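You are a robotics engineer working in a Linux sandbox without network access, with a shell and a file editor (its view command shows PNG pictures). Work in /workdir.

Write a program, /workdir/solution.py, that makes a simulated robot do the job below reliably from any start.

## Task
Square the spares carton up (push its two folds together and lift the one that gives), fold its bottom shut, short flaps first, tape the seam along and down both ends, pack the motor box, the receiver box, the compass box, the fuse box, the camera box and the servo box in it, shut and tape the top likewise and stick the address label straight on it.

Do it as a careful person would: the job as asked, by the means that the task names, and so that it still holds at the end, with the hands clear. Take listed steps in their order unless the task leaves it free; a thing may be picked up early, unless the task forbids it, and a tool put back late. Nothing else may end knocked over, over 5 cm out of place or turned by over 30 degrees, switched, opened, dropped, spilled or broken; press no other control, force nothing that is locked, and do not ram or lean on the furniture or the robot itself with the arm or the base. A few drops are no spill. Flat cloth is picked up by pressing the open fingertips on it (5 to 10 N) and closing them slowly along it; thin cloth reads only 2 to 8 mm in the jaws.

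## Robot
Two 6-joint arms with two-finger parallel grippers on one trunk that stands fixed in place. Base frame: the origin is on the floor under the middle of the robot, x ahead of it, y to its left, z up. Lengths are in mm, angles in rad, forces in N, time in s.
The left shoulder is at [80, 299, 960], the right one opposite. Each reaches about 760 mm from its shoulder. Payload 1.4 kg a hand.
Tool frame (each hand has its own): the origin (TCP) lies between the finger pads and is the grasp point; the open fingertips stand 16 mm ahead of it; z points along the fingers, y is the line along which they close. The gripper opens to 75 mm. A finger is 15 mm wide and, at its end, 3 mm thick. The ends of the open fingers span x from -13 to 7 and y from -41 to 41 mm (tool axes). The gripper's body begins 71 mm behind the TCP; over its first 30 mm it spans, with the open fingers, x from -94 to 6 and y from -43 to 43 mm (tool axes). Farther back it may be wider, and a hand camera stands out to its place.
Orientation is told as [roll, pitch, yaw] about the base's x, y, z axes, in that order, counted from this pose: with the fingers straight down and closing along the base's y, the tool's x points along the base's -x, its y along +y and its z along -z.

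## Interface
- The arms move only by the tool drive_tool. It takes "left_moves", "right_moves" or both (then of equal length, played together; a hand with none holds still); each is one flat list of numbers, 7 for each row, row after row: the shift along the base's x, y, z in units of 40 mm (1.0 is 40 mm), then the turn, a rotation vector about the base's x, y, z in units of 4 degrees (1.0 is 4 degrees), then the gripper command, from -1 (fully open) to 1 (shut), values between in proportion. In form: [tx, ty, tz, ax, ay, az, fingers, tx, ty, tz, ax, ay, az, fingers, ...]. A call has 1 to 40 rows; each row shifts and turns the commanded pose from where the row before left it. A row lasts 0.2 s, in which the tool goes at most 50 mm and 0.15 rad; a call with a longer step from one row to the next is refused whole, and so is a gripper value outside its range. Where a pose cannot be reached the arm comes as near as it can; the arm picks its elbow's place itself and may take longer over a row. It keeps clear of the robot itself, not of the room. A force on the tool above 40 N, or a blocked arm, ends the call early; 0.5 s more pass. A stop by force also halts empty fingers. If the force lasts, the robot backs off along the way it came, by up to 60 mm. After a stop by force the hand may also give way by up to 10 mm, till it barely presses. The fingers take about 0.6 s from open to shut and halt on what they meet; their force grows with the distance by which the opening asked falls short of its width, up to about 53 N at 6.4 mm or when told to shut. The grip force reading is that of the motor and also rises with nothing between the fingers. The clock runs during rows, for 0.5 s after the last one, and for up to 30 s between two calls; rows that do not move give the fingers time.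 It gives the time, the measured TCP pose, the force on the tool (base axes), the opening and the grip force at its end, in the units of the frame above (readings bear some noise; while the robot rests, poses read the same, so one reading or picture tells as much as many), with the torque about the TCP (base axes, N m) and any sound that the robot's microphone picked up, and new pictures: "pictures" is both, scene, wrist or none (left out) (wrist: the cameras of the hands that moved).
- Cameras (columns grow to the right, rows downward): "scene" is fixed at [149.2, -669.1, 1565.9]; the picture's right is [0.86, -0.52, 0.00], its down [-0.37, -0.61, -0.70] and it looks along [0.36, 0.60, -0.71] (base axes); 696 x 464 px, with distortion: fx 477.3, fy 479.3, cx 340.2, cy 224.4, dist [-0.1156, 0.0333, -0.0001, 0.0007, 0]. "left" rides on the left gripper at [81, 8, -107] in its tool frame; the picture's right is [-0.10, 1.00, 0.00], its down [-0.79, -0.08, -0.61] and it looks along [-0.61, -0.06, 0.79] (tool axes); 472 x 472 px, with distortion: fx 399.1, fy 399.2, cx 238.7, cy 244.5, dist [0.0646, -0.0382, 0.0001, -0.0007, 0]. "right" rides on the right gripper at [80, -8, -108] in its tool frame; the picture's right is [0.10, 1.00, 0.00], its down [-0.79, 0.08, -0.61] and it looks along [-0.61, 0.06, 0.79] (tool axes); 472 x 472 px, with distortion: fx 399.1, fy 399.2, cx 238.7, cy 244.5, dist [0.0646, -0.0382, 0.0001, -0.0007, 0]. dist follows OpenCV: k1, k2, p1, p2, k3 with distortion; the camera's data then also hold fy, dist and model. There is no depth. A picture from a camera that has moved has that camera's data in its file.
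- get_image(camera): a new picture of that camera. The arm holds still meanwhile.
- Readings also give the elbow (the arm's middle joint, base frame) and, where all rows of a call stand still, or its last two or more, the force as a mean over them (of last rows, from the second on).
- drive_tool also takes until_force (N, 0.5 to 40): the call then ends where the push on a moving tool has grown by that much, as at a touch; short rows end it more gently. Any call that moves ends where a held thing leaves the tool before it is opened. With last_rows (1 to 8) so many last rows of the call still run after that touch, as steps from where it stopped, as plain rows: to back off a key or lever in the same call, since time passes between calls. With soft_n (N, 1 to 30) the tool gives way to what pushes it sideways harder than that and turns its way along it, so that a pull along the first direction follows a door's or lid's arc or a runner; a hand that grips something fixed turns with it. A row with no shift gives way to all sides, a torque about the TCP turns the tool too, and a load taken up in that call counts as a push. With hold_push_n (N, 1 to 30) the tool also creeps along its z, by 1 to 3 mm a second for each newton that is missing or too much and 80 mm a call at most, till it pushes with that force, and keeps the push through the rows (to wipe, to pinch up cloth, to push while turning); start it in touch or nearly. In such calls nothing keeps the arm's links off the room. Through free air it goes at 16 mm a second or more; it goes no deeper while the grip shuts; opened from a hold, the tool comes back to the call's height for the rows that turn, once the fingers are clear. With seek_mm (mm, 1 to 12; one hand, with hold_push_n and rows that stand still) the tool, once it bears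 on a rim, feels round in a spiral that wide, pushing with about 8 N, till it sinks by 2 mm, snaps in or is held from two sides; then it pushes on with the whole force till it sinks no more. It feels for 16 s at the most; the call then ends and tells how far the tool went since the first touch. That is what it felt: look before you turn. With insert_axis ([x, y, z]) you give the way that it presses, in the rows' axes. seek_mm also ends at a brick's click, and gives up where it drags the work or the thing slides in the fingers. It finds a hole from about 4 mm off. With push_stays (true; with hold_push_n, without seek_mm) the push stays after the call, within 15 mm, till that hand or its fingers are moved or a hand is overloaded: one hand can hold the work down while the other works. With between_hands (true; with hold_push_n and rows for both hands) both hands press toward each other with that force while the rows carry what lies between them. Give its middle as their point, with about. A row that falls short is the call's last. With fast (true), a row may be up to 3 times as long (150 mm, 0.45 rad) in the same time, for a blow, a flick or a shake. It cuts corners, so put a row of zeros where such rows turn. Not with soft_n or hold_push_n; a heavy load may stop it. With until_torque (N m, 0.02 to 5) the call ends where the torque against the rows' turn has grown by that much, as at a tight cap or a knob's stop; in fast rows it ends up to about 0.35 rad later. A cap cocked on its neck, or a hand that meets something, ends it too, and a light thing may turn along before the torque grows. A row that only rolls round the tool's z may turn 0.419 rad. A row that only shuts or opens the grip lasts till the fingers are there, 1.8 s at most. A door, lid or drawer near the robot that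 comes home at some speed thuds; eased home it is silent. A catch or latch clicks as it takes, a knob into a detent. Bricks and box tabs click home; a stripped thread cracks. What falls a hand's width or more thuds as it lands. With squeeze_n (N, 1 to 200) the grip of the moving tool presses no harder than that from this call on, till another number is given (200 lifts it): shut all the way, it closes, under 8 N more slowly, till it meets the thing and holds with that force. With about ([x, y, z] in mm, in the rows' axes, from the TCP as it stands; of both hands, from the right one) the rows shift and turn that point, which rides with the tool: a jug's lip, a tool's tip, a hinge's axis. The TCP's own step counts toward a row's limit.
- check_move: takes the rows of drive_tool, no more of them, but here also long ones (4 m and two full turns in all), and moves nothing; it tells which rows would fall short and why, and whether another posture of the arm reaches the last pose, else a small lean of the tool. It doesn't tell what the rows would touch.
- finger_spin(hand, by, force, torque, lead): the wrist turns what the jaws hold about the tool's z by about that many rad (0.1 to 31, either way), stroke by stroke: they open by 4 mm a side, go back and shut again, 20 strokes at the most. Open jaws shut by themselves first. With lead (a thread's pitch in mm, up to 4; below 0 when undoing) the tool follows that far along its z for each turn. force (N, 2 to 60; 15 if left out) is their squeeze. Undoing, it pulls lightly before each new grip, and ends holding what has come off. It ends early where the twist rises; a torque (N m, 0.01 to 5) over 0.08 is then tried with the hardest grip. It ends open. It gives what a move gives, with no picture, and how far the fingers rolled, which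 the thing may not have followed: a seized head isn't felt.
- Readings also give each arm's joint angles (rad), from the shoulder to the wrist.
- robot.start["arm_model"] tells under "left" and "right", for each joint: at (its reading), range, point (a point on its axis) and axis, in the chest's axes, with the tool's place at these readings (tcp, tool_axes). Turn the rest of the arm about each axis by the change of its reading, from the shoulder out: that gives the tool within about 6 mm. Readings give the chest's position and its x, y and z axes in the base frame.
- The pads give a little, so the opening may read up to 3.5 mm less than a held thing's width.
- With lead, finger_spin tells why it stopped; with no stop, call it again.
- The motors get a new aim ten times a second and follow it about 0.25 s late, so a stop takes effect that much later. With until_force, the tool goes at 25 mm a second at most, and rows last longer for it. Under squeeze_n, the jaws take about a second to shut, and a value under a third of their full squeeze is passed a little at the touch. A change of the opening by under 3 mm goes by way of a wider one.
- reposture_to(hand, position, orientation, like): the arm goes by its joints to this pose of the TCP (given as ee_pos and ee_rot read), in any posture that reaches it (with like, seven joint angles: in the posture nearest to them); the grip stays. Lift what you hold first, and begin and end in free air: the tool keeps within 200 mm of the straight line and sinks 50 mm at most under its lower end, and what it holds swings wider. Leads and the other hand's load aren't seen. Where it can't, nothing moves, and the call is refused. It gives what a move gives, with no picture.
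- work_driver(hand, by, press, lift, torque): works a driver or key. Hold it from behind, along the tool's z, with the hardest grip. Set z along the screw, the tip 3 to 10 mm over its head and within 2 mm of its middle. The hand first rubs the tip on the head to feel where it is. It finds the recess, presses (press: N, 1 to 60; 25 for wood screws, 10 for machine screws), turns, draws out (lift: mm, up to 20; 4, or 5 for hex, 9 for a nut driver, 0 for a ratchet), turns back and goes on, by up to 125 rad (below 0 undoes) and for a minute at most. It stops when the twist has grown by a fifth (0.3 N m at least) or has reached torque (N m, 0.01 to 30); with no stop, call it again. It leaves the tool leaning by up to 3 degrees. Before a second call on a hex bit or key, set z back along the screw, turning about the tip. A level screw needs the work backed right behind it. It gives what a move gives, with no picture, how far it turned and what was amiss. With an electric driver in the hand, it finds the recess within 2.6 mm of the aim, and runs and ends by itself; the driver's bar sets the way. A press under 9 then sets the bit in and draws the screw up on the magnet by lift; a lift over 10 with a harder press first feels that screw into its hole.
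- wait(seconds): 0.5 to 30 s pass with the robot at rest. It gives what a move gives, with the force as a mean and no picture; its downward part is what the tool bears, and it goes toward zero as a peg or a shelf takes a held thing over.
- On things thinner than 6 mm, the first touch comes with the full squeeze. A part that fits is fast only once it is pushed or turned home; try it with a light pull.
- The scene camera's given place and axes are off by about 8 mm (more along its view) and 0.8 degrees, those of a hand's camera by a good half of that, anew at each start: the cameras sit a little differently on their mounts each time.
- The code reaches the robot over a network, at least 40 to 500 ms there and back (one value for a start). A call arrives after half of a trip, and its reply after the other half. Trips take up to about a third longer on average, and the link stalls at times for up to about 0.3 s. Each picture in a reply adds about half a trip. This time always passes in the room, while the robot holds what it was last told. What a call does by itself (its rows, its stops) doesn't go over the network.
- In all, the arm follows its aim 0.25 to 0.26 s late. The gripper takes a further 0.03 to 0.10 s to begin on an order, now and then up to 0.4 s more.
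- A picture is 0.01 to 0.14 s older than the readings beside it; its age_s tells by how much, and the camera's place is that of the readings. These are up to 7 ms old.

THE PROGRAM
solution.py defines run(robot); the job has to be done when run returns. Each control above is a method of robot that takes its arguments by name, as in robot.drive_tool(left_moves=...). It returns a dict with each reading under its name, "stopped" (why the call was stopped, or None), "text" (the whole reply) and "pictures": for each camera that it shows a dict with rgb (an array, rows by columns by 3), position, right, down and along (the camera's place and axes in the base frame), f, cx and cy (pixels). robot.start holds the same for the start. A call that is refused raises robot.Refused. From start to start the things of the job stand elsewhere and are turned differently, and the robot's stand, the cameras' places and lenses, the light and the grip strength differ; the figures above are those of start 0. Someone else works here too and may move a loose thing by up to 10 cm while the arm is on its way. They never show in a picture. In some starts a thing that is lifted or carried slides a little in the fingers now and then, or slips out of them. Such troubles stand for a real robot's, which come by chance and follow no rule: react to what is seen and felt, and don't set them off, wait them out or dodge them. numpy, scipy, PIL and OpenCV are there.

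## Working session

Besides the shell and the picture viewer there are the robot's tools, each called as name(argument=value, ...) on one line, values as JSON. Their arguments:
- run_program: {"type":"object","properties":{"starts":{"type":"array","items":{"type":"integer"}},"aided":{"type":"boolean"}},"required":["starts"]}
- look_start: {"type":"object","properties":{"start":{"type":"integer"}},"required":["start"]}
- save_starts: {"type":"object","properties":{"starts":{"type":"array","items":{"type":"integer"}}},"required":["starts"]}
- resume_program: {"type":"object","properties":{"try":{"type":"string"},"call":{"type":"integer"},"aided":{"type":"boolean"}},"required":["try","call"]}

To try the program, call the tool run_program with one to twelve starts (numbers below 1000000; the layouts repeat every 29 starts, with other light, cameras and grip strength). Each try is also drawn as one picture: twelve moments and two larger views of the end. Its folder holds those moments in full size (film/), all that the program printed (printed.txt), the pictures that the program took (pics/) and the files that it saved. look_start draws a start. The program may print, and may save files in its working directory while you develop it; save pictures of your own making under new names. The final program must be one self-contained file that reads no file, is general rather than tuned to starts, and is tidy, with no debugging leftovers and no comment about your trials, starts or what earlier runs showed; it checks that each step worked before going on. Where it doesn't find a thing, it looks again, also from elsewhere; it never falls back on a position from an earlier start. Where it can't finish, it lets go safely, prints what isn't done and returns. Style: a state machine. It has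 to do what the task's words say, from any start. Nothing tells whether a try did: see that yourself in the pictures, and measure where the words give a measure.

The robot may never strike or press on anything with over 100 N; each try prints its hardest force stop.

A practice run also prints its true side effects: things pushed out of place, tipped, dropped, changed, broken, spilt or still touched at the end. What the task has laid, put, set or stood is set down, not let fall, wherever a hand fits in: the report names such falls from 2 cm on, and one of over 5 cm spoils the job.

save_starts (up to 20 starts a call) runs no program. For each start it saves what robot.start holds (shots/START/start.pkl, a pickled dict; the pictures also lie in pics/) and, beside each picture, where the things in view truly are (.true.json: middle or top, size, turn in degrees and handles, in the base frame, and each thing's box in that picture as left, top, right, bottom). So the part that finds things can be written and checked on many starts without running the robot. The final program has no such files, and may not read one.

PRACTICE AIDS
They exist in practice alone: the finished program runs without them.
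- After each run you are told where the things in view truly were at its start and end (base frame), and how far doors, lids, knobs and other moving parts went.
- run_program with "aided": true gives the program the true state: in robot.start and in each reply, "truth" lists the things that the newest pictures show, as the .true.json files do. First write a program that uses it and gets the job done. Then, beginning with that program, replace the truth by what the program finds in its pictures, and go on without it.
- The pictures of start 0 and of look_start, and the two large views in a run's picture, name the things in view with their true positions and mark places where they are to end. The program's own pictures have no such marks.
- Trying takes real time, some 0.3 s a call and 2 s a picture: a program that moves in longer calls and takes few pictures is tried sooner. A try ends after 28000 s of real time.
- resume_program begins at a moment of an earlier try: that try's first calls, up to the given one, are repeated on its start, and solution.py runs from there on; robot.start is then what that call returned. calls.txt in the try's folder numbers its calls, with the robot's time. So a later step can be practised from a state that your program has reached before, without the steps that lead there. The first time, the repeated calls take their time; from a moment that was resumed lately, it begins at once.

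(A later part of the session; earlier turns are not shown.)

```bash
cd /workdir; dev/sm 051
```

```text
--- 051_start10:  survey #0 park_gun #31 clear_boxes #46#61 centre_carton #62#71 open_carton #77 square_carton #84#97  see[99, 101, 102] NONE carton[442 72 824] D89 sh86 fl[nan 0 0 0 nan 0 0 0] sup0.81/229 stand_carton #108#117 fold_short_flaps #123 fold_long_flaps #134 fetch_gun #161 tape_seam #173 !! TROUBLE the tape does not stick fold_long_flaps #192 !! TROUBLE no free way for the right arm fold_long_flaps #211 fetch_gun #238 tape_seam #250 stow_gun #274 lay_carton #282  see[284, 286, 287] NONE carton[436 -27 871] D135 sh91 fl[nan nan 1 0 90 96 90 95] sup0.85/270 lay_carton #300  see[302, 304, 305] NONE carton[459 31 824] D122 sh89 fl[90 94 90 93 1 0 1 0] sup0.85/230 stand_carton #311#320  see[322, 324, 325] NONE carton[433 39 792] D122 sh88 fl[90 92 90 92 1 0 1 0] sup0.86/198 spread_flaps #331 pack #336#359 !! TROUBLE the compass is not squarely in the jaws pack #376#403#425#441#462#484 fold_short_flaps #504 !! TROUBLE a short flap does not go down end #517
--- 051_start12:  survey #0 park_gun #31 clear_boxes #46#61 centre_carton #62#71 open_carton #77 square_carton #84#97 stand_carton #103#111 fold_short_flaps #117 fold_long_flaps #128 fetch_gun #142 tape_seam #154 stow_gun #178 lay_carton #186#200 stand_carton #206#215 spread_flaps #221 pack #226#247#269#290#312#334#350  see[353] NONE camera[539 524 758] y-49 sup0.42/62  see[355, 356] NONE camera[539 524 758] y-49 sup0.52/63  see[361] NONE camera[539 524 758] y-49 sup0.44/61  see[363, 364] NONE camera[539 524 758] y-49 sup0.59/61  see[366, 367] NONE camera[539 524 758] y-49 sup0.62/65 pack #391 fold_short_flaps #413 fold_long_flaps #424  see[426, 428, 429] NONE carton[669 -10 792] D175 sh88 fl[90 90 nan 90 1 -58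 5 -76] sup0.16/279  see[426, 428, 429, 431, 433, 434] NONE carton[669 -10 792] D175 sh88 fl[90 90 nan 90 1 -58 5 -76] sup0.36/403 !! TROUBLE out of reach fold_long_flaps #449 !! TROUBLE out of reach fold_long_flaps #466 !! TROUBLE a place is out of reach of the right arm fold_long_flaps #484 !! TROUBLE a place is out of reach of the right arm end #493
--- 051_start17:  survey #0 park_gun #31 clear_boxes #46#61 centre_carton #62#71 open_carton #77 square_carton #84#97 stand_carton #103#111 fold_short_flaps #117 fold_long_flaps #128 fetch_gun #142 tape_seam #154 !! TROUBLE the tape does not stick fold_long_flaps #182 !! TROUBLE no free way for the right arm fold_long_flaps #200  see[202, 204, 205] NONE carton[334 56 871] D129 sh92 fl[nan nan nan nan 90 97 88 96] sup0.24/365 fetch_gun #230 tape_seam #242 stow_gun #265 lay_carton #273#287 stand_carton #293#302 spread_flaps #308 pack #313#334#356#378#398#418#439 fold_short_flaps #461 fold_long_flaps #471 fetch_gun #497 tape_seam #509 stow_gun #532 turn_for_label #540 return_gun #558 peel_label #573 stick_label #584 retire #598 end #600
--- 051_start2:  survey #0 park_gun #31 clear_boxes #46#61#76#91#106 centre_carton #107#116 open_carton #122 square_carton #133#146 stand_carton #152#161 fold_short_flaps #167 fold_long_flaps #178 fetch_gun #192#211 tape_seam #223 !! TROUBLE the tape does not stick fold_long_flaps #251 fetch_gun #278 KeyError: 'gun' end #285
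--- 051_start22:  survey #0 park_gun #31 clear_boxes #46#61 centre_carton #62#71 open_carton #77 square_carton #84#97 stand_carton #103#112 fold_short_flaps #118 fold_long_flaps #128 !! TROUBLE a long flap does not go down fold_long_flaps #163  see[165, 167, 168] NONE carton[310 -190 871] D126 sh91 fl[-1 nan 2 nan 14 95 49 94] sup0.11/218  see[165, 167, 168, 170, 172, 173] NONE carton[314 -183 871] D126 sh91 fl[0 nan 1 0 18 95 49 94] sup0.64/287 !! TROUBLE stopped in row 17 (right hand): the arm was blocked fold_long_flaps #208 fetch_gun #233 tape_seam #245 stow_gun #268 lay_carton #276#290 stand_carton #296#305 spread_flaps #311 pack #316#343 !! TROUBLE the compass is not squarely in the jaws pack #362#385#407#427#449#465#485 fold_short_flaps #507 fold_long_flaps #518 fetch_gun #545 tape_seam #557 stow_gun #579 turn_for_label #587  see[589, 591, 592] NONE carton[433 -31 792] D133 sh88 fl[nan nan nan 90 90 92 90 94] sup0.81/276 return_gun #611 peel_label #626 !! TROUBLE stopped in row 2 (right hand): the force on the tool passed its limit at 40 N end #637
--- 051_start3:  survey #0 park_gun #31 clear_boxes #46#61#76 centre_carton #77#86 open_carton #92 square_carton #99#112 stand_carton #118#127 fold_short_flaps #133 fold_long_flaps #144 fetch_gun #158 tape_seam #170 !! TROUBLE out of reach fold_long_flaps #205 fetch_gun #219 tape_seam #231 !! TROUBLE out of reach fold_long_flaps #266 fetch_gun #280 tape_seam #292 !! TROUBLE out of reach fold_long_flaps #328 fetch_gun #342 tape_seam #354 !! TROUBLE out of reach end #374
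--- 051_start5:  survey #0 park_gun #31 clear_boxes #46#61 centre_carton #62#71 open_carton #77 square_carton #84#97  see[99, 101, 102] NONE carton[449 75 824] D92 sh87 fl[0 0 0 0 nan nan 0 0] sup0.84/233 stand_carton #108#117 fold_short_flaps #123 fold_long_flaps #134 fetch_gun #148 tape_seam #160 stow_gun #182 lay_carton #190#204 stand_carton #210#219 spread_flaps #225 pack #230#251#272#293#312#332#352 fold_short_flaps #374 fold_long_flaps #385 fetch_gun #411 tape_seam #423 !! TROUBLE the tape does not stick fold_long_flaps #444 !! TROUBLE a place is out of reach of the left arm fold_long_flaps #463 !! TROUBLE a place is out of reach of the left arm fold_long_flaps #479 !! TROUBLE a place is out of reach of the left arm end #487
--- 051_start6:  survey #0 park_gun #31 clear_boxes #46#61 centre_carton #62#71 open_carton #77 square_carton #86#99  see[101, 103, 104] NONE carton[435 68 824] D92 sh87 fl[0 0 0 0 nan nan 0 0] sup0.82/234 stand_carton #110#119 fold_short_flaps #125 fold_long_flaps #136 fetch_gun #150 tape_seam #162 !! TROUBLE out of reach fold_long_flaps #196 fetch_gun #210 tape_seam #222 !! TROUBLE out of reach fold_long_flaps #258 fetch_gun #272 tape_seam #284 !! TROUBLE out of reach fold_long_flaps #320 fetch_gun #334 tape_seam #346 !! TROUBLE the tape does not stick end #356
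--- 051_start8:  survey #0 park_gun #31 clear_boxes #46#61#76#91 centre_carton #92#101#110 open_carton #116 square_carton #123#136 stand_carton #142#151 fold_short_flaps #157 fold_long_flaps #168 fetch_gun #182 tape_seam #194 !! TROUBLE out of reach fold_long_flaps #229 fetch_gun #243 tape_seam #255 stow_gun #276 lay_carton #284#298 stand_carton #304#311 spread_flaps #317 pack #322#349#371#391#410#426#448 fold_short_flaps #468 fold_long_flaps #479 fetch_gun #506 tape_seam #518 stow_gun #541 turn_for_label #549 return_gun #567 peel_label #582 stick_label #592 retire #607 end #609
--- 051_start9:  survey #0 park_gun #31 clear_boxes #46#61 centre_carton #62#71 open_carton #77 square_carton #86#99 stand_carton #105#114 fold_short_flaps #120 fold_long_flaps #131 fetch_gun #158 tape_seam #170 !! TROUBLE the tape does not stick fold_long_flaps #189 !! TROUBLE no free way for the right arm fold_long_flaps #209 fetch_gun #236 tape_seam #248 !! TROUBLE the tape does not stick fold_long_flaps #267 !! TROUBLE no free way for the right arm end #272
```

```bash
cd /workdir && wc -l src/*.py dev/*.py && cat src/e_job.py
```

```text
   484 src/a_core.py
   159 src/b_things.py
   311 src/c_sight.py
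   254 src/d_bench.py
   591 src/e_job.py
   200 dev/base.py
     4 dev/build.py
    31 dev/cart.py
   116 dev/dj.py
     8 dev/dry.py
    73 dev/dv.py
    11 dev/ed.py
    20 dev/fitk.py
     9 dev/g1.py
    15 dev/g2.py
    27 dev/gun.py
    19 dev/jumps.py
    35 dev/kin.py
    19 dev/lay.py
    12 dev/ld.py
    18 dev/mklay.py
    15 dev/mont.py
    46 dev/opt.py
    35 dev/see.py
    10 dev/sh.py
    61 dev/sim.py
    23 dev/sweep.py
    22 dev/t1.py
    39 dev/t10.py
    20 dev/t11.py
    24 dev/t12.py
    17 dev/t13.py
    14 dev/t2.py
    25 dev/t3.py
    10 dev/t4.py
    99 dev/t5.py
    32 dev/t6.py
    16 dev/t7.py
    31 dev/t8.py
    42 dev/t9.py
    19 dev/tl.py
    11 dev/vl.py
     4 dev/wrap.py
    26 dev/x1.py
    20 dev/x2.py
    44 dev/x3.py
  3121 total
from d_bench import *  # build: skip


# ---------------------------------------------------------------- the job

FLAT_PLACE, WORK_PLACE, LYING_PLACE, PACK_PLACE, LABEL_PLACE = np.array([(435, -15, 0), (440, -25, 0), (460, 30, 0), (440, 45, 0), (435, 40, 0)])
SEAM = 125.0
WORK_ZONES = [block((435, 0, TABLE), (470, 500, 400)), block((425, 0, TABLE), (230, 590, 400))]
BOX_LINE = 310.0
AGAIN_FROM = {'open_carton': 'square_carton', 'fetch_gun': 'fold_long_flaps', 'tape_seam': 'fold_long_flaps', 'stick_label': 'peel_label'}
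# Each box's place in the carton (along the seam, away from the robot, over the floor), where it is gripped and how the hand leans.
SLOTS = {'servo': (26, 26, 0, -10, 2, 4), 'compass': (-30, 26, 0, 9, 11, 4), 'receiver': (29, -32, 0, -12, 2, -4),
         'fuse': (-29, -32, 0, 11, 11, -4), 'camera': (0, 26, 27, 0, 5, 4), 'motor': (0, -31, 24, 0, 5, -6)}


def table_of(x, xs, rows):
    return [np.interp(x, xs, column) for column in zip(*rows)]


def gun_grip(lean, at, camera):
    return Grip(vec(at, 33, -5), frame(swing(-Z, X, lean), camera), 22)


CARRYING_GRIP, TAPING_GRIP = gun_grip(22, -195, -X), gun_grip(7, -184, X)


def box_grips(name):
    """Grips from above on a box, with their drawbacks; the more the hand leans, the farther it reaches."""
    size, grips = BOXES[name][0], []
    for quarter, lean, skew in product((0, 1), (0, 15, 30, 42, 48, 53), (0, -14, 14)):
        ahead = heading(90 * quarter + skew)
        place = -ahead * np.interp(lean, (0, 42, 53), (0, 7, size[quarter] / 2 - 2)) + max(size[2] - 4 - lean / 10, 22, lean - 25) * Z
        if size[1 - quarter] < 52 or not skew:
            drawback = lean / 15 + max(lean - 42, 0) / 3 + abs(skew) / 3 + size[1 - quarter] / 5
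            grips.append((Grip(place, frame(swing(-Z, ahead, lean), -ahead), size[1 - quarter]), drawback))
    return grips


def slot(carton, name):
    """A box in its place in the carton."""
    along, away, height = SLOTS[name][:3]
    top, seam, far = carton.lid()
    return Thing(name, top + along * seam + away * far + (height - 96) * Z, np.column_stack([seam, -far, Z]))


def packing_grip(name):
    size, (offset, lean, aside) = BOXES[name][0], SLOTS[name][3:]
    return Grip(vec(offset + 3, 0, size[2]), frame(swing(-Z, -X, lean), X), size[1])


def least_roll(carton):
    """The roll from which the left hand can turn the carton by a quarter; at 90 its fingers are side by side."""
    return np.interp(carton.seam, (103, 124), (28, 64 if carton.lying else 50))


def flap_aim(carton, wall, angle, axes, press=0.0, radius=64.0, aside=0.0):
    """The fingertips on the outer face (pressing below zero: the inner face) of a wall's upper flap."""
    middle, out, _, height = carton.wall(wall)
    hinge, face = middle + CARD / 2 * out + height * Z + aside, swing(out, Z, angle) * (-1 if press < 0 else 1)
    return Aim.touching(hinge + radius * swing(Z, -out, angle) + 2 * face, face, axes, abs(press))


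class Job(Bench):
    """The state machine: each state does one step, checks it and names the next state."""

    def __init__(self, robot):
        super().__init__(robot)
        self.visits, self.failures = Counter(), Counter()
        self.end = 'bottom'
        self.packed = []
        self.spread = False
        self.gun_home = self.gun_park = self.front = self.label_skew = None

    def run(self, state='survey'):
        while state:
            try:
                state = self.enter(state)
            except (Trouble, self.robot.Refused) as trouble:
                print(f'{state}: {trouble}')
                state = self.recover(state)

    def enter(self, state):
        self.visits[state, self.end] += 1
        if self.visits[state, self.end] > 24:
            raise Trouble('no headway')
        return getattr(self, state)()

    def recover(self, state):
        """Lets go safely after a step has failed, and names the state from which to try it again, if any."""
        self.failures[state, self.end] += 1
        if 'carton' in self.things and not self.guesses:
            self.expect(self.things['carton'])
        for step, side in product((self.back_off, self.empty_hand, self.rest), SIDE):
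            with suppress(Trouble, self.robot.Refused):
                step(side)
        if self.failures[state, self.end] <= (8 if state in ('clear_boxes', 'pack') else 3):
            return AGAIN_FROM.get(state, state)
        print(f'Not done: {state.replace("_", " ")} (at the {self.end} of the carton) and all that follows it.')

    def back_off(self, side):
        """Draws a hand straight out of wherever it has got to."""
        arm = self.arms[side]
        now = replace(arm.now(), opening=arm.aim.opening)
        aims = [arm.eased(now.backed(back).shifted(rise * Z)) for back, rise in product((20, 50, 90, 130), (10, 30, 80, 130))]
        slack = [self.slack(side, [now.toward(aim, share) for share in (0.25, 0.5, 0.75, 1)], self.obstacles()) for aim in aims]
        worth = [np.minimum(room, 0).mean() + min(room[-1], 70) / 5 - norm(aim.place - now.place) / 30 for room, aim in zip(slack, aims)]
        self.move(speed=80, **{side: [now, aims[np.argmax(worth)]]})
        self.home_in(side)

    def empty_hand(self, side):
        """Puts a held thing back where it lay; one that has slipped out is taken to lie under the hand."""
        if side in self.held:
            lay = self.held[side].lay
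            try:
                self.check_hold(side)
            except Trouble:
                return self.release(side, lay.slid(self.arms[side].aim.place, 0), 75)
            self.put(side, lay)

    # ------------------------------------------------------------ making room

    def survey(self):
        self.look_round((0, 15, -15)[len(self.surveyed) // 15 % 3])
        self.take_stock()
        self.gun_home = self.things['gun']
        self.front = min(b.corners()[:, 0].min() + 25 * (name == 'carton') for name in ('carton', 'gun', *BOXES) for b in self.things[name].blocks)
        return 'park_gun'

    def parking(self):
        """A pose for the tape gun that is out of the way, and in which it can be taken with either grip."""
        gun, blocks = self.gun_home, self.obstacles('gun')
        tried = []
        for x, y, degrees in self.random.uniform((self.front + 40, -520, -130), (600, -300, 130), (2500, 3)):
            goal = gun.slid((x, y), degrees)
            middles, radii = goal.balls()
            room = min(*((b.distance(middles) - radii).min() for b in (*WORK_ZONES, *self.things['feeder'].blocks[:1])),
                       middles[:-3, 0].min() - self.front, middles[:-3, 1].min() + 580)
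            if room > 0:
                tried.append((goal, room))
        if not tried:
            raise Trouble('no room for the tape gun')
        slack = [self.slack('right', [grip.on(goal, 75).shifted(rise * Z) for goal, _ in tried], blocks + more) for rise in (0, 30)
                 for grip, more in [(CARRYING_GRIP, []), (TAPING_GRIP, standing(WORK_PLACE, SEAM, 0).blocks[:8])]]
        worth = [min(room / 2, ease, 18) + min(room, 80) / 20 - norm(turn_of(goal.axes @ gun.axes.T)) for (goal, room), ease in zip(tried, np.min(slack, 0))]
        return tried[np.argmax(worth)][0]

    def park_gun(self):
        self.gun_park = self.parking()
        self.pick('right', 'gun', [(CARRYING_GRIP, 0)])
        self.put('right', self.gun_park)
        return 'clear_boxes'

    def free_spot(self, name, grip):
        """A pose for the held box that is out of the way, and from which it can be packed."""
        blocks = self.obstacles()
        others = np.array([thing.place for thing in self.things.values()])
        spots = self.random.uniform((max(self.front + 40, 280), BOX_LINE + 5, TABLE), (590, 530, TABLE), (1200, 3))
        room = np.minimum(norm(spots[:, None] - others, axis=-1).min(1) - 78, np.min([b.distance(spots) for b in blocks], 0) - 48)
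        goals = [Thing(name, spot, about(2, self.random.uniform(0, 7))) for spot in spots[room > 0]]
        if not goals:
            raise Trouble(f'no room for the {name} box')
        room = np.minimum(room[room > 0], self.slack('left', [grip.on(goal, 75) for goal in goals], blocks))
        blocks += standing(PACK_PLACE, SEAM, 90).blocks
        later = np.max([self.slack('left', [packing_grip(name).on(goal.slid(goal.place, degrees), 75) for goal in goals], blocks)
                        for degrees in (0, 180)], 0)
        edge = [norm(goal.place[:2] - (410, 380)) for goal in goals]
        return goals[np.argmax(3 * np.minimum(room, 8) + np.minimum(room, 18) / 2 + np.clip(later, 0, 15) + np.divide(edge, 50))]

    def restage(self, name):
        """Moves a box out of the way, to where it is easy to take; or first the neighbour that hems it in."""
        box = self.things[name]
        names = sorted((other for other in BOXES if other in self.things), key=lambda other: norm(self.things[other].place - box.place))
        name = next((other for other in names if self.best_grip('left', self.things[other], box_grips(other))[0] > 2), name)
        self.pick('left', name, box_grips(name))
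        self.put('left', self.free_spot(name, self.held['left'].grip))

    def clear_boxes(self):
        in_way = [name for name in BOXES if self.things[name].place[1] < BOX_LINE]
        if not in_way:
            self.expect(self.things['carton'])
            return 'centre_carton'
        self.restage(min(in_way, key=lambda name: norm(self.things[name].place - self.left.chain.foot)))
        return 'clear_boxes'

    def centre_carton(self):
        """Slides the flat carton under two fingertips till it lies straight between the arms."""
        carton = self.find_carton()
        angle = wrap(-90 - bearing(carton.axes[:, 0]))
        if norm((FLAT_PLACE - carton.place)[:2]) < 20 and abs(angle) < 7:
            return 'open_carton'
        angle = np.clip(angle, -60, 60)
        limit = min(self.things['sheet'].at(0, y, 0)[0] for y in (-210, 210)) - 20
        poses = [carton]
        for share, turned in [(0.5, 0), (1, 0.2), (1, 0.4), (1, 0.6), (1, 0.8), (1, 1)]:
            pose = carton.slid(carton.place + share * (FLAT_PLACE - carton.place), turned * angle)
            poses.append(pose.slid(pose.place - X * max(0, *(b.corners()[:, 0].max() - limit for b in pose.blocks)), 0))
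        ways = {}
        for side, arm in self.arms.items():
            local = (100 * SIDE[side] * heading(90 - angle / 2) + np.clip(390 - carton.place[0], 0, 60) * heading(-angle / 2) + 4 * Z) @ carton.axes
            spots = [pose.at(*local) for pose in poses]
            aims = [arm.eased(Aim.touching(spot, Z, pointing(bearing(spot - arm.chain.foot), 62)), margin=0.25) for spot in spots]
            pulls = [2 * (b - a) / max(norm(b - a), 8) for a, b in zip(spots[:1] + spots, spots)]
            ways[side] = [aims[0].shifted(10 * Z), aims[0].pushing(-Z).gently(), *(aim.pushing(pull - 4.5 * Z) for aim, pull in zip(aims, pulls)), aims[-1], aims[-1].shifted(40 * Z)]
        self.travel(**{side: way[0].shifted(30 * Z) for side, way in ways.items()})
        self.expect(poses[-1], poses[3], carton)
        self.move(speed=70, **ways)
        return 'centre_carton'

    # ------------------------------------------------------------ squaring

    def beside_fold(self, along, height, tilt, force=(0, 0, 0), ahead=0.0):
        """Fingertips by the lying carton, measured from the middle of the wall that it lies on; they point rightward by `tilt`."""
        carton = self.things['carton']
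        u, v, _ = carton.axes.T
        spot = vec(*carton.wall('front')[0][:2], TABLE + height) + along * u
        return Aim.at(spot, frame(swing(-Z, u, tilt) + ahead * v, -v), 0, force, vec(0, 0, 16))

    def sheared(self, shear):
        carton = self.things['carton']
        u, _, w = carton.axes.T
        return replace(carton, place=carton.wall('front')[0] + 80 * swing(u, w, shear), shear=shear)

    def open_carton(self):
        """Pushes the two folds together and lifts the left one, which breaks the creases."""
        u = self.things['carton'].axes[:, 0]

        def pinch(angle, press, gap=0.0, height=0.0, rock=0.0):
            along, rise = 110 - 220 * cos(rad(angle)), 220 * sin(rad(angle))
            line, down = unit((270 - along) * u - rise * Z), -2 * Z * (height == 0)
            return (self.beside_fold(along - 2 - gap, rise + height, max(25, 5 + 0.45 * angle) - rock, press * line + down * (angle == 0)),
                    self.beside_fold(273 + gap, height, min(5, 50 - 0.85 * angle), down - press * (line @ u) * u))

        def follow(speed, *steps):
            self.move(speed=speed, **dict(zip(SIDE, map(list, zip(*(pinch(*step) for step in steps))))))

        self.travel(**dict(zip(SIDE, pinch(0, 0, 18, 20))))
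        self.expect(*(self.sheared(shear) for shear in (15, FLAT_SHEAR, 40)))
        follow(25, (0, 0, 14, 1), (0, 0, 14), (0, 0))
        follow(70, (0, 18), (8, 18))
        for more in (0, 2, 4):
            follow(70, (10, 25), (10, 25, 0, 0, 17), (13, 24), (18, 18 + more), (24, 13 + more), (30, 10 + more), (38, 7.5))
            if norm(self.left.reached() - self.right.reached()) < 375:
                break
            follow(70, (25, 5), (12, 10))
        else:
            follow(60, (0, 8), (0, 0))
            raise Trouble('the folds do not give')
        follow(80, (48, 6), (60, 4.5), (75, 3.5), (90, 3), (90, 0), (75, 0), (60, 0), (45, 0), (30, 0), (22, 0), (22, 0, 40, 25))
        return 'square_carton'

    def square_carton(self):
        """Stands the end walls up and folds them well past square, so that they spring back to square."""
        carton = self.find_carton()
        if carton.shear < 7:
            return 'centre_carton'
        if carton.shear > 70:
            return 'stand_carton'
        u = carton.axes[:, 0]

        def astride(angle, push=0.0, press=0.0, off=0.0):
            """One fingertip on the right wall and one on or over the top, with the fold between them."""
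            fold = 110 * X + 3 * Z + 160 * swing(X, Z, angle) + (4 + off) * swing(X, Z, angle / 2)
            tilt = np.interp(angle, (75, 100, 136), (35, 27, 19))
< truncated lines 312-386 >
...l, carton])
        raise Trouble('the carton does not go to its place')

    # ------------------------------------------------------------ folding

    def spread_flaps(self):
        """Bends the short flaps outward, so that the hand has room in the carton."""
        carton = self.shift(PACK_PLACE, SEAM, 24)
        axes = {'left': pointing(carton.seam - 180, 68), 'right': pointing(carton.seam - 90, 55)}

        def on_flap(side, angle, press=0.01):
            return flap_aim(carton, side, -angle, axes[side], -press, 62)

        self.travel(**{side: on_flap(side, -22).shifted(50 * Z) for side in SIDE})
        self.expect(carton.folded(short=-55), carton.folded(short=-25), carton)
        self.spread = True
        self.move(speed=70, **{side: [on_flap(side, -22), on_flap(side, -5)] + [
            on_flap(side, angle, np.interp(angle, (0, 40, 75, 100), (3, 7, 5.5, 4))) for angle in range(10, 116, 15)] for side in SIDE})
        self.move(**{side: [on_flap(side, angle) for angle in (115, 90, 65, 40, 15)] + [on_flap(side, 0).shifted(45 * Z)] for side in SIDE})
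        return 'pack'

    def fold_short_flaps(self):
        """Folds both short flaps right down into the carton, so that they spring back no farther than level."""
        carton = self.shift(WORK_PLACE if self.end == 'bottom' else PACK_PLACE, SEAM, 27)
        _, seam, far = carton.lid()
        leans = {'left': [(42, 22, -10), (45, 22, -10), (57, 0, 3), (36, -1, 3), (12, -2, 4), (0, 0, 0)],
                 'right': [(40, 40, 26), (36, 38, 26), (48, 13, 20), (40, 7, 12), (11, 1, 4), (0, 8, 0)]}
        starts = {side: carton.flaps[FLAPS.index((side, 1))] for side in SIDE}

        def on_flap(side, angle, pressing=1.0):
            out = SIDE[side] * seam
            lean, aside, spin = table_of(angle, (-40, 0, 90, 128, 165, 178), leans[side])
            press = np.interp(angle - starts[side], (0, 25, 50, 75, 100, 130), (0, 1.5, 3, 3.5, 3.5, 3.4) if self.spread else (0, 6.5, 7.5, 5.8, 4, 3.4))
            axes = frame(swing(swing(-Z, -out, lean), far, aside), out) @ about(2, rad(spin))
            squared = replace(carton, shear=np.interp(angle, (0, 80), (carton.shear, 90)))
            return self.arms[side].eased(flap_aim(squared, side, angle, axes, pressing * press), 20, 0.02)

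        self.travel(**{side: arm.eased(on_flap(side, starts[side]).shifted(30 * SIDE[side] * seam)) for side, arm in self.arms.items()})
        self.home_in(*SIDE)
        self.expect(replace(carton.folded(short=92), shear=90.0), carton.folded(short=45), carton)
        self.move(speed=60, **{side: [on_flap(side, angle) for angle in np.linspace(starts[side], 128, 14)] for side in SIDE})
        short = 0
        for side, arm in self.arms.items():
            self.move(speed=50, rest=2, **{side: [on_flap(side, angle) for angle in (140, 152, 165, 176)]})
            short = max(short, (arm.aim.spot - arm.reached()) @ seam * SIDE[side])
            self.move(speed=80, **{side: [on_flap(side, angle) for angle in (165, 152, 140, 128)]})
        self.move(**{side: [on_flap(side, angle, 0) for angle in np.linspace(128, 25, 8)] for side in SIDE})
        self.spread = True
        if short > 16:
            raise Trouble('a short flap does not go down')
        return 'fold_long_flaps'

    def fold_long_flaps(self):
        """Folds both long flaps down; then the left hand holds them with a finger on each."""
        carton = self.shift(WORK_PLACE, SEAM + 5)
        top, seam, far = carton.lid()
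        walls = {'left': 'front', 'right': 'back'}

        def on_flap(side, angle):
            course, dip, roll = table_of(angle, (0, 90), {'left': [(-34, 25, -48), (0, 52, -23)], 'right': [(111, 27, -68), (112, 41, -78)]}[side])
            press = np.interp(angle, (0, 15, 30, 50, 70, 90), (0, 5.5, 8, 6.5, 5.3, 6.5))
            aim = flap_aim(carton, walls[side], angle, pointing(carton.seam - 180 + course, dip, roll), press, 66 - angle / 22, 19 * SIDE[side] * seam)
            return self.arms[side].eased(aim, 20)

        starts = {side: carton.flaps[FLAPS.index((wall, 1))] for side, wall in walls.items()}
        ways = {side: [on_flap(side, angle) for angle in np.linspace(starts[side], 90, 10)] for side in SIDE}
        self.travel(**{side: on_flap(side, starts[side] - 14).shifted(0 * Z) for side in SIDE})
        self.home_in(*SIDE)
        self.expect(*(carton.folded(long=angles) for angles in (90, 50, 15, (50, 15), (15, 50))))
        last, first = sorted(SIDE, key=starts.get)
        if starts[first] - starts[last] > 15:
            self.move(speed=50, **{first: ways[first], last: [ways[last][0].pushing(aim.force * (-1, -1, 0)) for aim in ways[first]]})
            ways[first] = [ways[first][-1].pushing(aim.force * (-1, -1, 0) - 16 * Z) for aim in ways[last]]
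        self.move(speed=50, rest=1, **ways)
        if (self.left.reached() - self.right.reached()) @ far > 62:
            raise Trouble('a long flap does not go down')
        pressing, beyond = self.left.aim, np.clip((self.left.reached() - top) @ far, 12, 34)
        openings = np.linspace(0, beyond + 26, 6)[[1, 2, 3, 4, 5, 5]]
        self.play([{'left': Aim.touching(pressing.spot, Z, pressing.axes, 6.5, opening)} for opening in openings])
        self.move(left=Aim.touching(top + 19 * seam + (beyond / 2 - 13) * far + 2 * Z, Z, pointing(carton.seam - 180, 52), 17, openings[-1]))
        self.move(right=[self.right.aim.shifted(0 * Z), self.right.aim.shifted(40 * Z - 50 * far)])
        if abs(self.left.reached()[2] - self.left.aim.spot[2]) > 9:
            raise Trouble('the long flaps do not lie flat')
        return 'fetch_gun'

    # ------------------------------------------------------------ taping

    def fetch_gun(self):
        carton = self.things['carton']
        if not self.locate([self.gaze('right', carton.place, 320), self.view('scene'), self.view('left')], [carton]):
            raise Trouble('the carton does not look shut')
        self.pick('right', 'gun', [(TAPING_GRIP, 0)])
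        if norm(turn_of(self.held['right'].grip.axes @ TAPING_GRIP.axes.T)) > rad(10):
            self.put('right', self.gun_park)
            return 'fetch_gun'
        return 'tape_seam'

    def tape_seam(self):
        """Rolls the tape up the right end, along the seam and down the left end, and cuts it by tilting the gun."""
        carton, grip = self.things['carton'], self.held['right'].grip
        top, seam, far = carton.lid()

        def roller(along, height, pitch, push=0.0, press=0.0):
            ahead = swing(-seam, -Z, pitch)
            gun = Thing('gun', top + along * seam + height * Z, np.column_stack([ahead, np.cross(ahead, far), -far]))
            return grip.on(gun, 0, push * seam - press * Z)

        def on_top(along, press=6.0):
            return roller(along, 14, np.interp(along, (-100, -45, 30, 100), (110, 115, 88, 58)), press=press)

        def roll(*way, back_to):
            """Tape is heard to rip off the roll only while it sticks without a gap; in silence the roller goes back for the gap."""
            for steps in (way, [*back_to, way[-1]]):
                self.heard = []
                self.move(speed=50, right=list(steps))
                if 'rip' in self.heard:
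                    return self.heard
            raise Trouble('the tape does not stick')

        self.travel(right=roller(-152, 25, 108))
        grip = self.regard_hold('right', 'left')
        self.move(speed=60, right=[roller(-152, -20, 108), roller(-138, -43, 108)])
        self.home_in('right')
        roll(roller(-126, -43, 108), roller(-126, -43, 108, 5), back_to=[roller(-126, -36, 108, 7)])
        roll(roller(-126, -8, 108, 5), back_to=[roller(-126, -40, 108, 7)])
        sounds = roll(roller(-127, -8, 108), roller(-127, 22, 109), roller(-102, 25, 110), on_top(-102, 0), on_top(-102), back_to=[on_top(-109)])
        sounds += roll(on_top(-72), back_to=[on_top(-100, 8)]) + roll(on_top(-44), back_to=[on_top(-90, 8)])
        corner = Aim.touching(top + 85 * seam + 64 * far + 2 * Z, Z, pointing(carton.seam - 206, 25, -25), 16)
        self.move(left=[self.left.aim.shifted(0 * Z), self.left.aim.shifted(25 * Z + 15 * seam), corner.shifted(25 * Z), corner.shifted(0 * Z), corner])
        for along in (5, 54, 103):
            sounds += roll(on_top(along), back_to=[on_top(along - 49, 8), on_top(along - 90, 8)])
        sounds += roll(on_top(103, 0), roller(128, 17, 40), roller(131, -9, 37), roller(126, -10, 37, -5), back_to=[roller(126, -3, 37, -4)])
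        sounds += roll(roller(126, -27, 37, -5), back_to=[roller(126, -12, 37, -6)])
        self.heard = []
        self.move(speed=50, right=roller(126, -43, 37, -5))
        for pitch in (52, 62, 72, 82):
            if self.heard[-1:] != ['snap']:
                self.move(speed=50, right=roller(126, -43, pitch, -4))
        self.move(right=[self.right.aim.shifted(0 * Z), self.right.aim.shifted(14 * seam), roller(138, 45, 70)])
        self.move(left=[corner.shifted(0 * Z), corner.shifted(35 * Z + 40 * far)])
        if 'snap' in sounds or self.heard[-1:] != ['snap']:
            raise Trouble('the tape did not come off in one piece')
        return 'stow_gun'

    def stow_gun(self):
        self.expect(self.things['carton'], self.things['carton'].folded(long=50))
        self.put('right', self.gun_park)
        return 'lay_carton' if self.end == 'bottom' else 'turn_for_label'

    # ------------------------------------------------------------ packing

    def pack(self):
        """Puts the next box in its place: four side by side and two on top, all clear of the short flaps' swing."""
        name = next(name for name in SLOTS if name not in self.packed)
        carton = self.find_carton()
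        grip = packing_grip(name)
        self.rest('right')
        if self.best_grip('left', self.things[name], [(grip, 0)])[0] < 4:
            self.restage(name)
            return 'pack'
        self.pick('left', name, [(grip, 0)])
        goal = slot(carton, name)
        aim = grip.on(goal.varied(vec(0, 0, 0, -SLOTS[name][5], 0, 0)))
        aside = 8 * np.sign(SLOTS[name][0]) * goal.axes[:, 0] * (len(self.packed) % 2)
        way = [self.left.eased(aim.shifted(aside * (height < 50) + height * Z)) for height in np.linspace(TABLE + 190 - goal.place[2], 32, 4)]
        self.travel(left=way[0])
        self.move(left=way[1:])
        self.home_in('left')
        sits = self.regard_hold('left').thing(name, aim)
        aim = aim.shifted(goal.middle - sits.middle)
        self.move(speed=40, rest=1, left=[aim.shifted(aside + 28 * Z), aim.shifted(aside + 7 * Z), aim.shifted(6 * Z)])
        self.home_in('left')
        self.move(speed=40, left=aim.shifted(-2 * Z))
        self.release('left', goal, grip.width + 8)
        self.packed.append(name)
        del self.things[name]
        self.move(left=[step.opened(grip.width + 8) for step in (aim.shifted(22 * Z), *way[-2::-1])])
        return 'pack' if len(self.packed) < len(SLOTS) else 'fold_short_flaps'

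    # ------------------------------------------------------------ labelling

    def label_pinch(self, skew):
        """The fingers above and below the label's overhanging end, askew to its length and dipped as little as the trunk allows; and that dip."""
        feeder = self.things['feeder']
        for dip in range(10, 56, 2):
            pinch = Aim.at(feeder.at(-47, -skew / 6, 0), pointing(bearing(feeder.axes[:, 0]) + skew, dip, 90), 28, point=vec(-3, 0, 8))
            if min(self.right.room(pinch.backed(back), self.gun_home.blocks) for back in (0, 24)) > 6:
                break
        return pinch, dip

    def turn_for_label(self):
        """Turns the carton to suit the way in which the right hand can best take the label."""
        self.label_skew = min(range(-30, 11, 5), key=lambda skew: max(self.label_pinch(skew)[1], 16) + abs(skew) / 4)
        self.shift(LABEL_PLACE, 92 - self.label_skew)
        return 'return_gun'

    def return_gun(self):
        self.pick('right', 'gun', [(CARRYING_GRIP, 0)])
        self.put('right', self.gun_home)
        return 'peel_label'

    def peel_label(self):
        feeder, arm = self.find('right', 'feeder'), self.right
        pinch, _ = self.label_pinch(self.label_skew)
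        self.travel(right=arm.eased(pinch.backed(40)))
        self.move(speed=50, right=pinch.backed(24))
        self.home_in('right')
        self.move(speed=40, right=pinch)
        self.fingers('right', 0, 3)
        self.move(speed=40, right=[arm.eased(arm.aim.shifted(rise * Z - back * feeder.axes[:, 0]), margin=0.05)
                                   for back, rise in [(12, 3), (30, 14), (35, 45), (35, 110)]])
        return 'stick_label'

    def stick_label(self):
        """Holds the label just over its place, pins it with the left hand, lets it go and rubs it down."""
        carton, arm, skew = self.things['carton'], self.right, self.label_skew
        top, seam, far = carton.lid()
        goal = Thing('label', top + 2 * Z - 30 * far - 25 * seam, np.column_stack([seam, -far, Z]))
        flat = Aim.at(goal.at(-47, -skew / 6, 0), pointing(carton.seam + skew, 0, 90), point=vec(-3, 0, 8))
        grip = Grip.of(goal, flat, 0)
        aim = Aim.at(flat.spot + 9 * Z, pointing(carton.seam + skew, 11, 90), point=flat.point)
        arm.load = grip.load('label')
        self.travel(right=aim.shifted(60 * Z))
        self.home_in('right')
        views = [self.gaze('left', goal.place + 50 * Z, 220, (50, 80)), self.view('scene')]
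        finding, = self.sight.fit(views, [(grip.thing('label', arm.now()), vec(8, 8, 8, 6, 12, 8))], [carton], (28, 18, 12, 8, 5, 3))
        if finding.support < 0.4:
            raise Trouble('the label is not in the fingers')
        spin = turn(Z * rad(wrap(bearing(goal.axes[:, 1]) - bearing(finding.thing.axes[:, 1]))))
        reach = spin @ (finding.thing.place - arm.reached())
        aim = Aim.at(goal.place + 9 * Z - norm(reach) * heading(bearing(reach)), spin @ aim.axes, point=aim.point)
        self.move(speed=35, right=[aim.shifted(45 * Z), aim])
        arm.load = Load()

        def rub(along, across, press=4.0):
            return Aim.touching(goal.at(along, across, 0), Z, pointing(-65, 55, -20), press)

        self.travel(left=rub(15, 0).shifted(35 * Z))
        self.move(speed=50, rest=1, left=[rub(15, 0, 0), rub(15, 0)])
        self.fingers('right', 10)
        self.move(speed=35, right=[arm.aim.backed(15), arm.eased(arm.aim.backed(50))])
        self.rest('right')
        self.move(speed=60, left=[rub(*spot) for spot in [(48, 0), (48, 29), (15, 15), (0, 29), (-48, 29), (-15, 10), (-48, 0), (-15, -10),
                                                          (-48, -29), (0, -29), (15, -15), (48, -29), (48, -29, 0)]])
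        self.move(left=self.left.aim.shifted(40 * Z))
        self.things['label'] = goal
        return 'retire'

    def retire(self):
        self.rest(*SIDE)


def run(robot):
    Job(robot).run()
```

```bash
cd /workdir && sed -n 250,335p src/e_job.py
```

```text
    def square_carton(self):
        """Stands the end walls up and folds them well past square, so that they spring back to square."""
        carton = self.find_carton()
        if carton.shear < 7:
            return 'centre_carton'
        if carton.shear > 70:
            return 'stand_carton'
        u = carton.axes[:, 0]

        def astride(angle, push=0.0, press=0.0, off=0.0):
            """One fingertip on the right wall and one on or over the top, with the fold between them."""
            fold = 110 * X + 3 * Z + 160 * swing(X, Z, angle) + (4 + off) * swing(X, Z, angle / 2)
            tilt = np.interp(angle, (75, 100, 136), (35, 27, 19))
            tip = fold - 23 * swing(X, Z, max(angle, 55)) + 25 * swing(-X, Z, tilt)
            return self.beside_fold(tip[0], tip[2], -tilt, push * swing(u, Z, angle + 90) - press * Z, 0.6).opened(50)

        stop = self.beside_fold(-116, 1, 42, -2 * Z)
        self.travel(left=stop.backed(35).shifted(-8 * u), right=astride(carton.shear, off=55))
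        self.expect(*(self.sheared(shear) for shear in (85, 55, 20)))
        self.move(speed=70, left=[stop.shifted(6 * Z - 10 * u), stop.gently()], right=[astride(carton.shear, off=20), astride(carton.shear)])
        self.move(speed=70, right=[astride(angle, *table_of(angle, (75, 104), [(3, 0), (1.5, 9)])) for angle in np.linspace(carton.shear + 5, 104, 9)])
        self.move(left=[stop.shifted(-5 * u), stop.backed(90), self.left.eased(stop.backed(200))])
        self.move(speed=18, rest=5, right=[astride(112, 0.5, 7.5), astride(120, 0, 6.5), astride(128, 0, 6.5), astride(136, 0, 8)])
        self.move(speed=70, right=[*(astride(angle) for angle in (136, 123, 110)), astride(90, off=10), astride(85, off=60)])
        return 'square_carton'

    # ------------------------------------------------------------ turning the carton

    def clamp(self, side, carton, roll, press, gap=0.0):
        """A hand on an end wall. The right one's shut fingers are a pivot; the left one's open fingers keep the carton square and roll it."""
        out = SIDE[side] * heading(carton.seam)
        spot = carton.place + (113 + gap) * out + max(TABLE + 64 - carton.place[2], 0) / 2 * Z
        if side == 'right':
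            course, dip = table_of(carton.seam, (55, 90, 125), [(15, 31), (28, 20), (40, 22)])
            return self.roomy(side, Aim.touching(spot, out, pointing(carton.seam - course, dip, 60), press), carton.blocks)
        aside, leans = swing(heading(carton.seam - 90), -Z, roll), np.arange(12, 50, 2)
        aims = [Aim.at(spot + 8 * sin(rad(lean)) * out, frame(swing(-out, aside, lean), aside), 64, -press * out) for lean in leans]
        room = [self.left.room(aim, carton.blocks).item() for aim in aims]
        return aims[np.argmax(np.minimum(room, 14) + 2 * np.minimum(room, 6) - abs(leans - 26) / 3)]

    def carry(self, way, outcomes):
        """Takes the carton between the hands through a way of poses, each paired with the left hand's roll."""
        self.travel(**{side: self.clamp(side, *way[0], 0, 20 + abs(way[0][0].shear - 90) / 2) for side in SIDE})
        self.home_in(*SIDE)
        self.expect(*outcomes)
        self.move(speed=50, **{side: [self.clamp(side, *way[0], press) for press in (0, 7.5)] for side in SIDE})
        for steps in (way[1:2], way[2:]):
            if abs(norm(self.left.reached() - self.right.reached()) - 228) > 22:
                raise Trouble('the carton is not between the fingertips')
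            self.move(speed=70, rest=1, **{side: [self.clamp(side, *step, 7.5) for step in steps] for side in SIDE})
        self.move(speed=50, **{side: [self.clamp(side, *way[-1], 0, gap) for gap in (0, 22)] for side in SIDE})

    def tumble(self, carton, goal):
        """Lifts the carton, rolls it by a quarter turn away from the robot and sets it down as the goal."""
        roll = least_roll(carton)
        way = [(carton, roll)]
        for share, lift in [(0, 15), (0.25, 15), (0.5, 15), (0.75, 15), (1, 15), (1, -2)]:
            pose = replace(carton, shear=90.0).slid(carton.place + share * (goal.place - carton.place), share * (goal.seam - carton.seam))
            way.append((pose.rolled(90 * share).lifted(lift), roll + 90 * share))
        self.carry(way, [goal, carton.slid(goal.place, goal.seam - carton.seam), carton])

    def stand_carton(self):
        """Stands the lying carton up: at first on its top flaps, later on its taped bottom."""
        if not self.find_carton().lying:
            return 'fold_short_flaps' if self.end == 'bottom' else 'spread_flaps'
        seam, place, lower = (92, WORK_PLACE, 0) if self.end == 'bottom' else (SEAM - 3, PACK_PLACE, 90)
        self.tumble(self.shift(LYING_PLACE, seam, 60), standing(place, SEAM + 1, lower))
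        return 'stand_carton'

    def lay_carton(self):
        """Lays the carton on its side, the open top toward the robot."""
        carton = self.find_carton()
        if carton.lying:
            self.end, self.spread = 'top', False
            return 'stand_carton'
        self.tumble(carton, carton.slid(LYING_PLACE, SEAM - 3 - carton.seam).rolled(90).lifted(0))
        return 'lay_carton'

    def shift(self, place, seam, within=18.0):
        """Takes the carton to a place and squares it, unless it is near enough."""
        for _ in range(3):
            carton = self.find_carton()
            goal = replace(carton, shear=90.0).slid(place, seam - carton.seam)
            if norm(goal.place - carton.place) < within and max(abs(seam - carton.seam), abs(carton.shear - 90)) < within / 3:
                return carton
```

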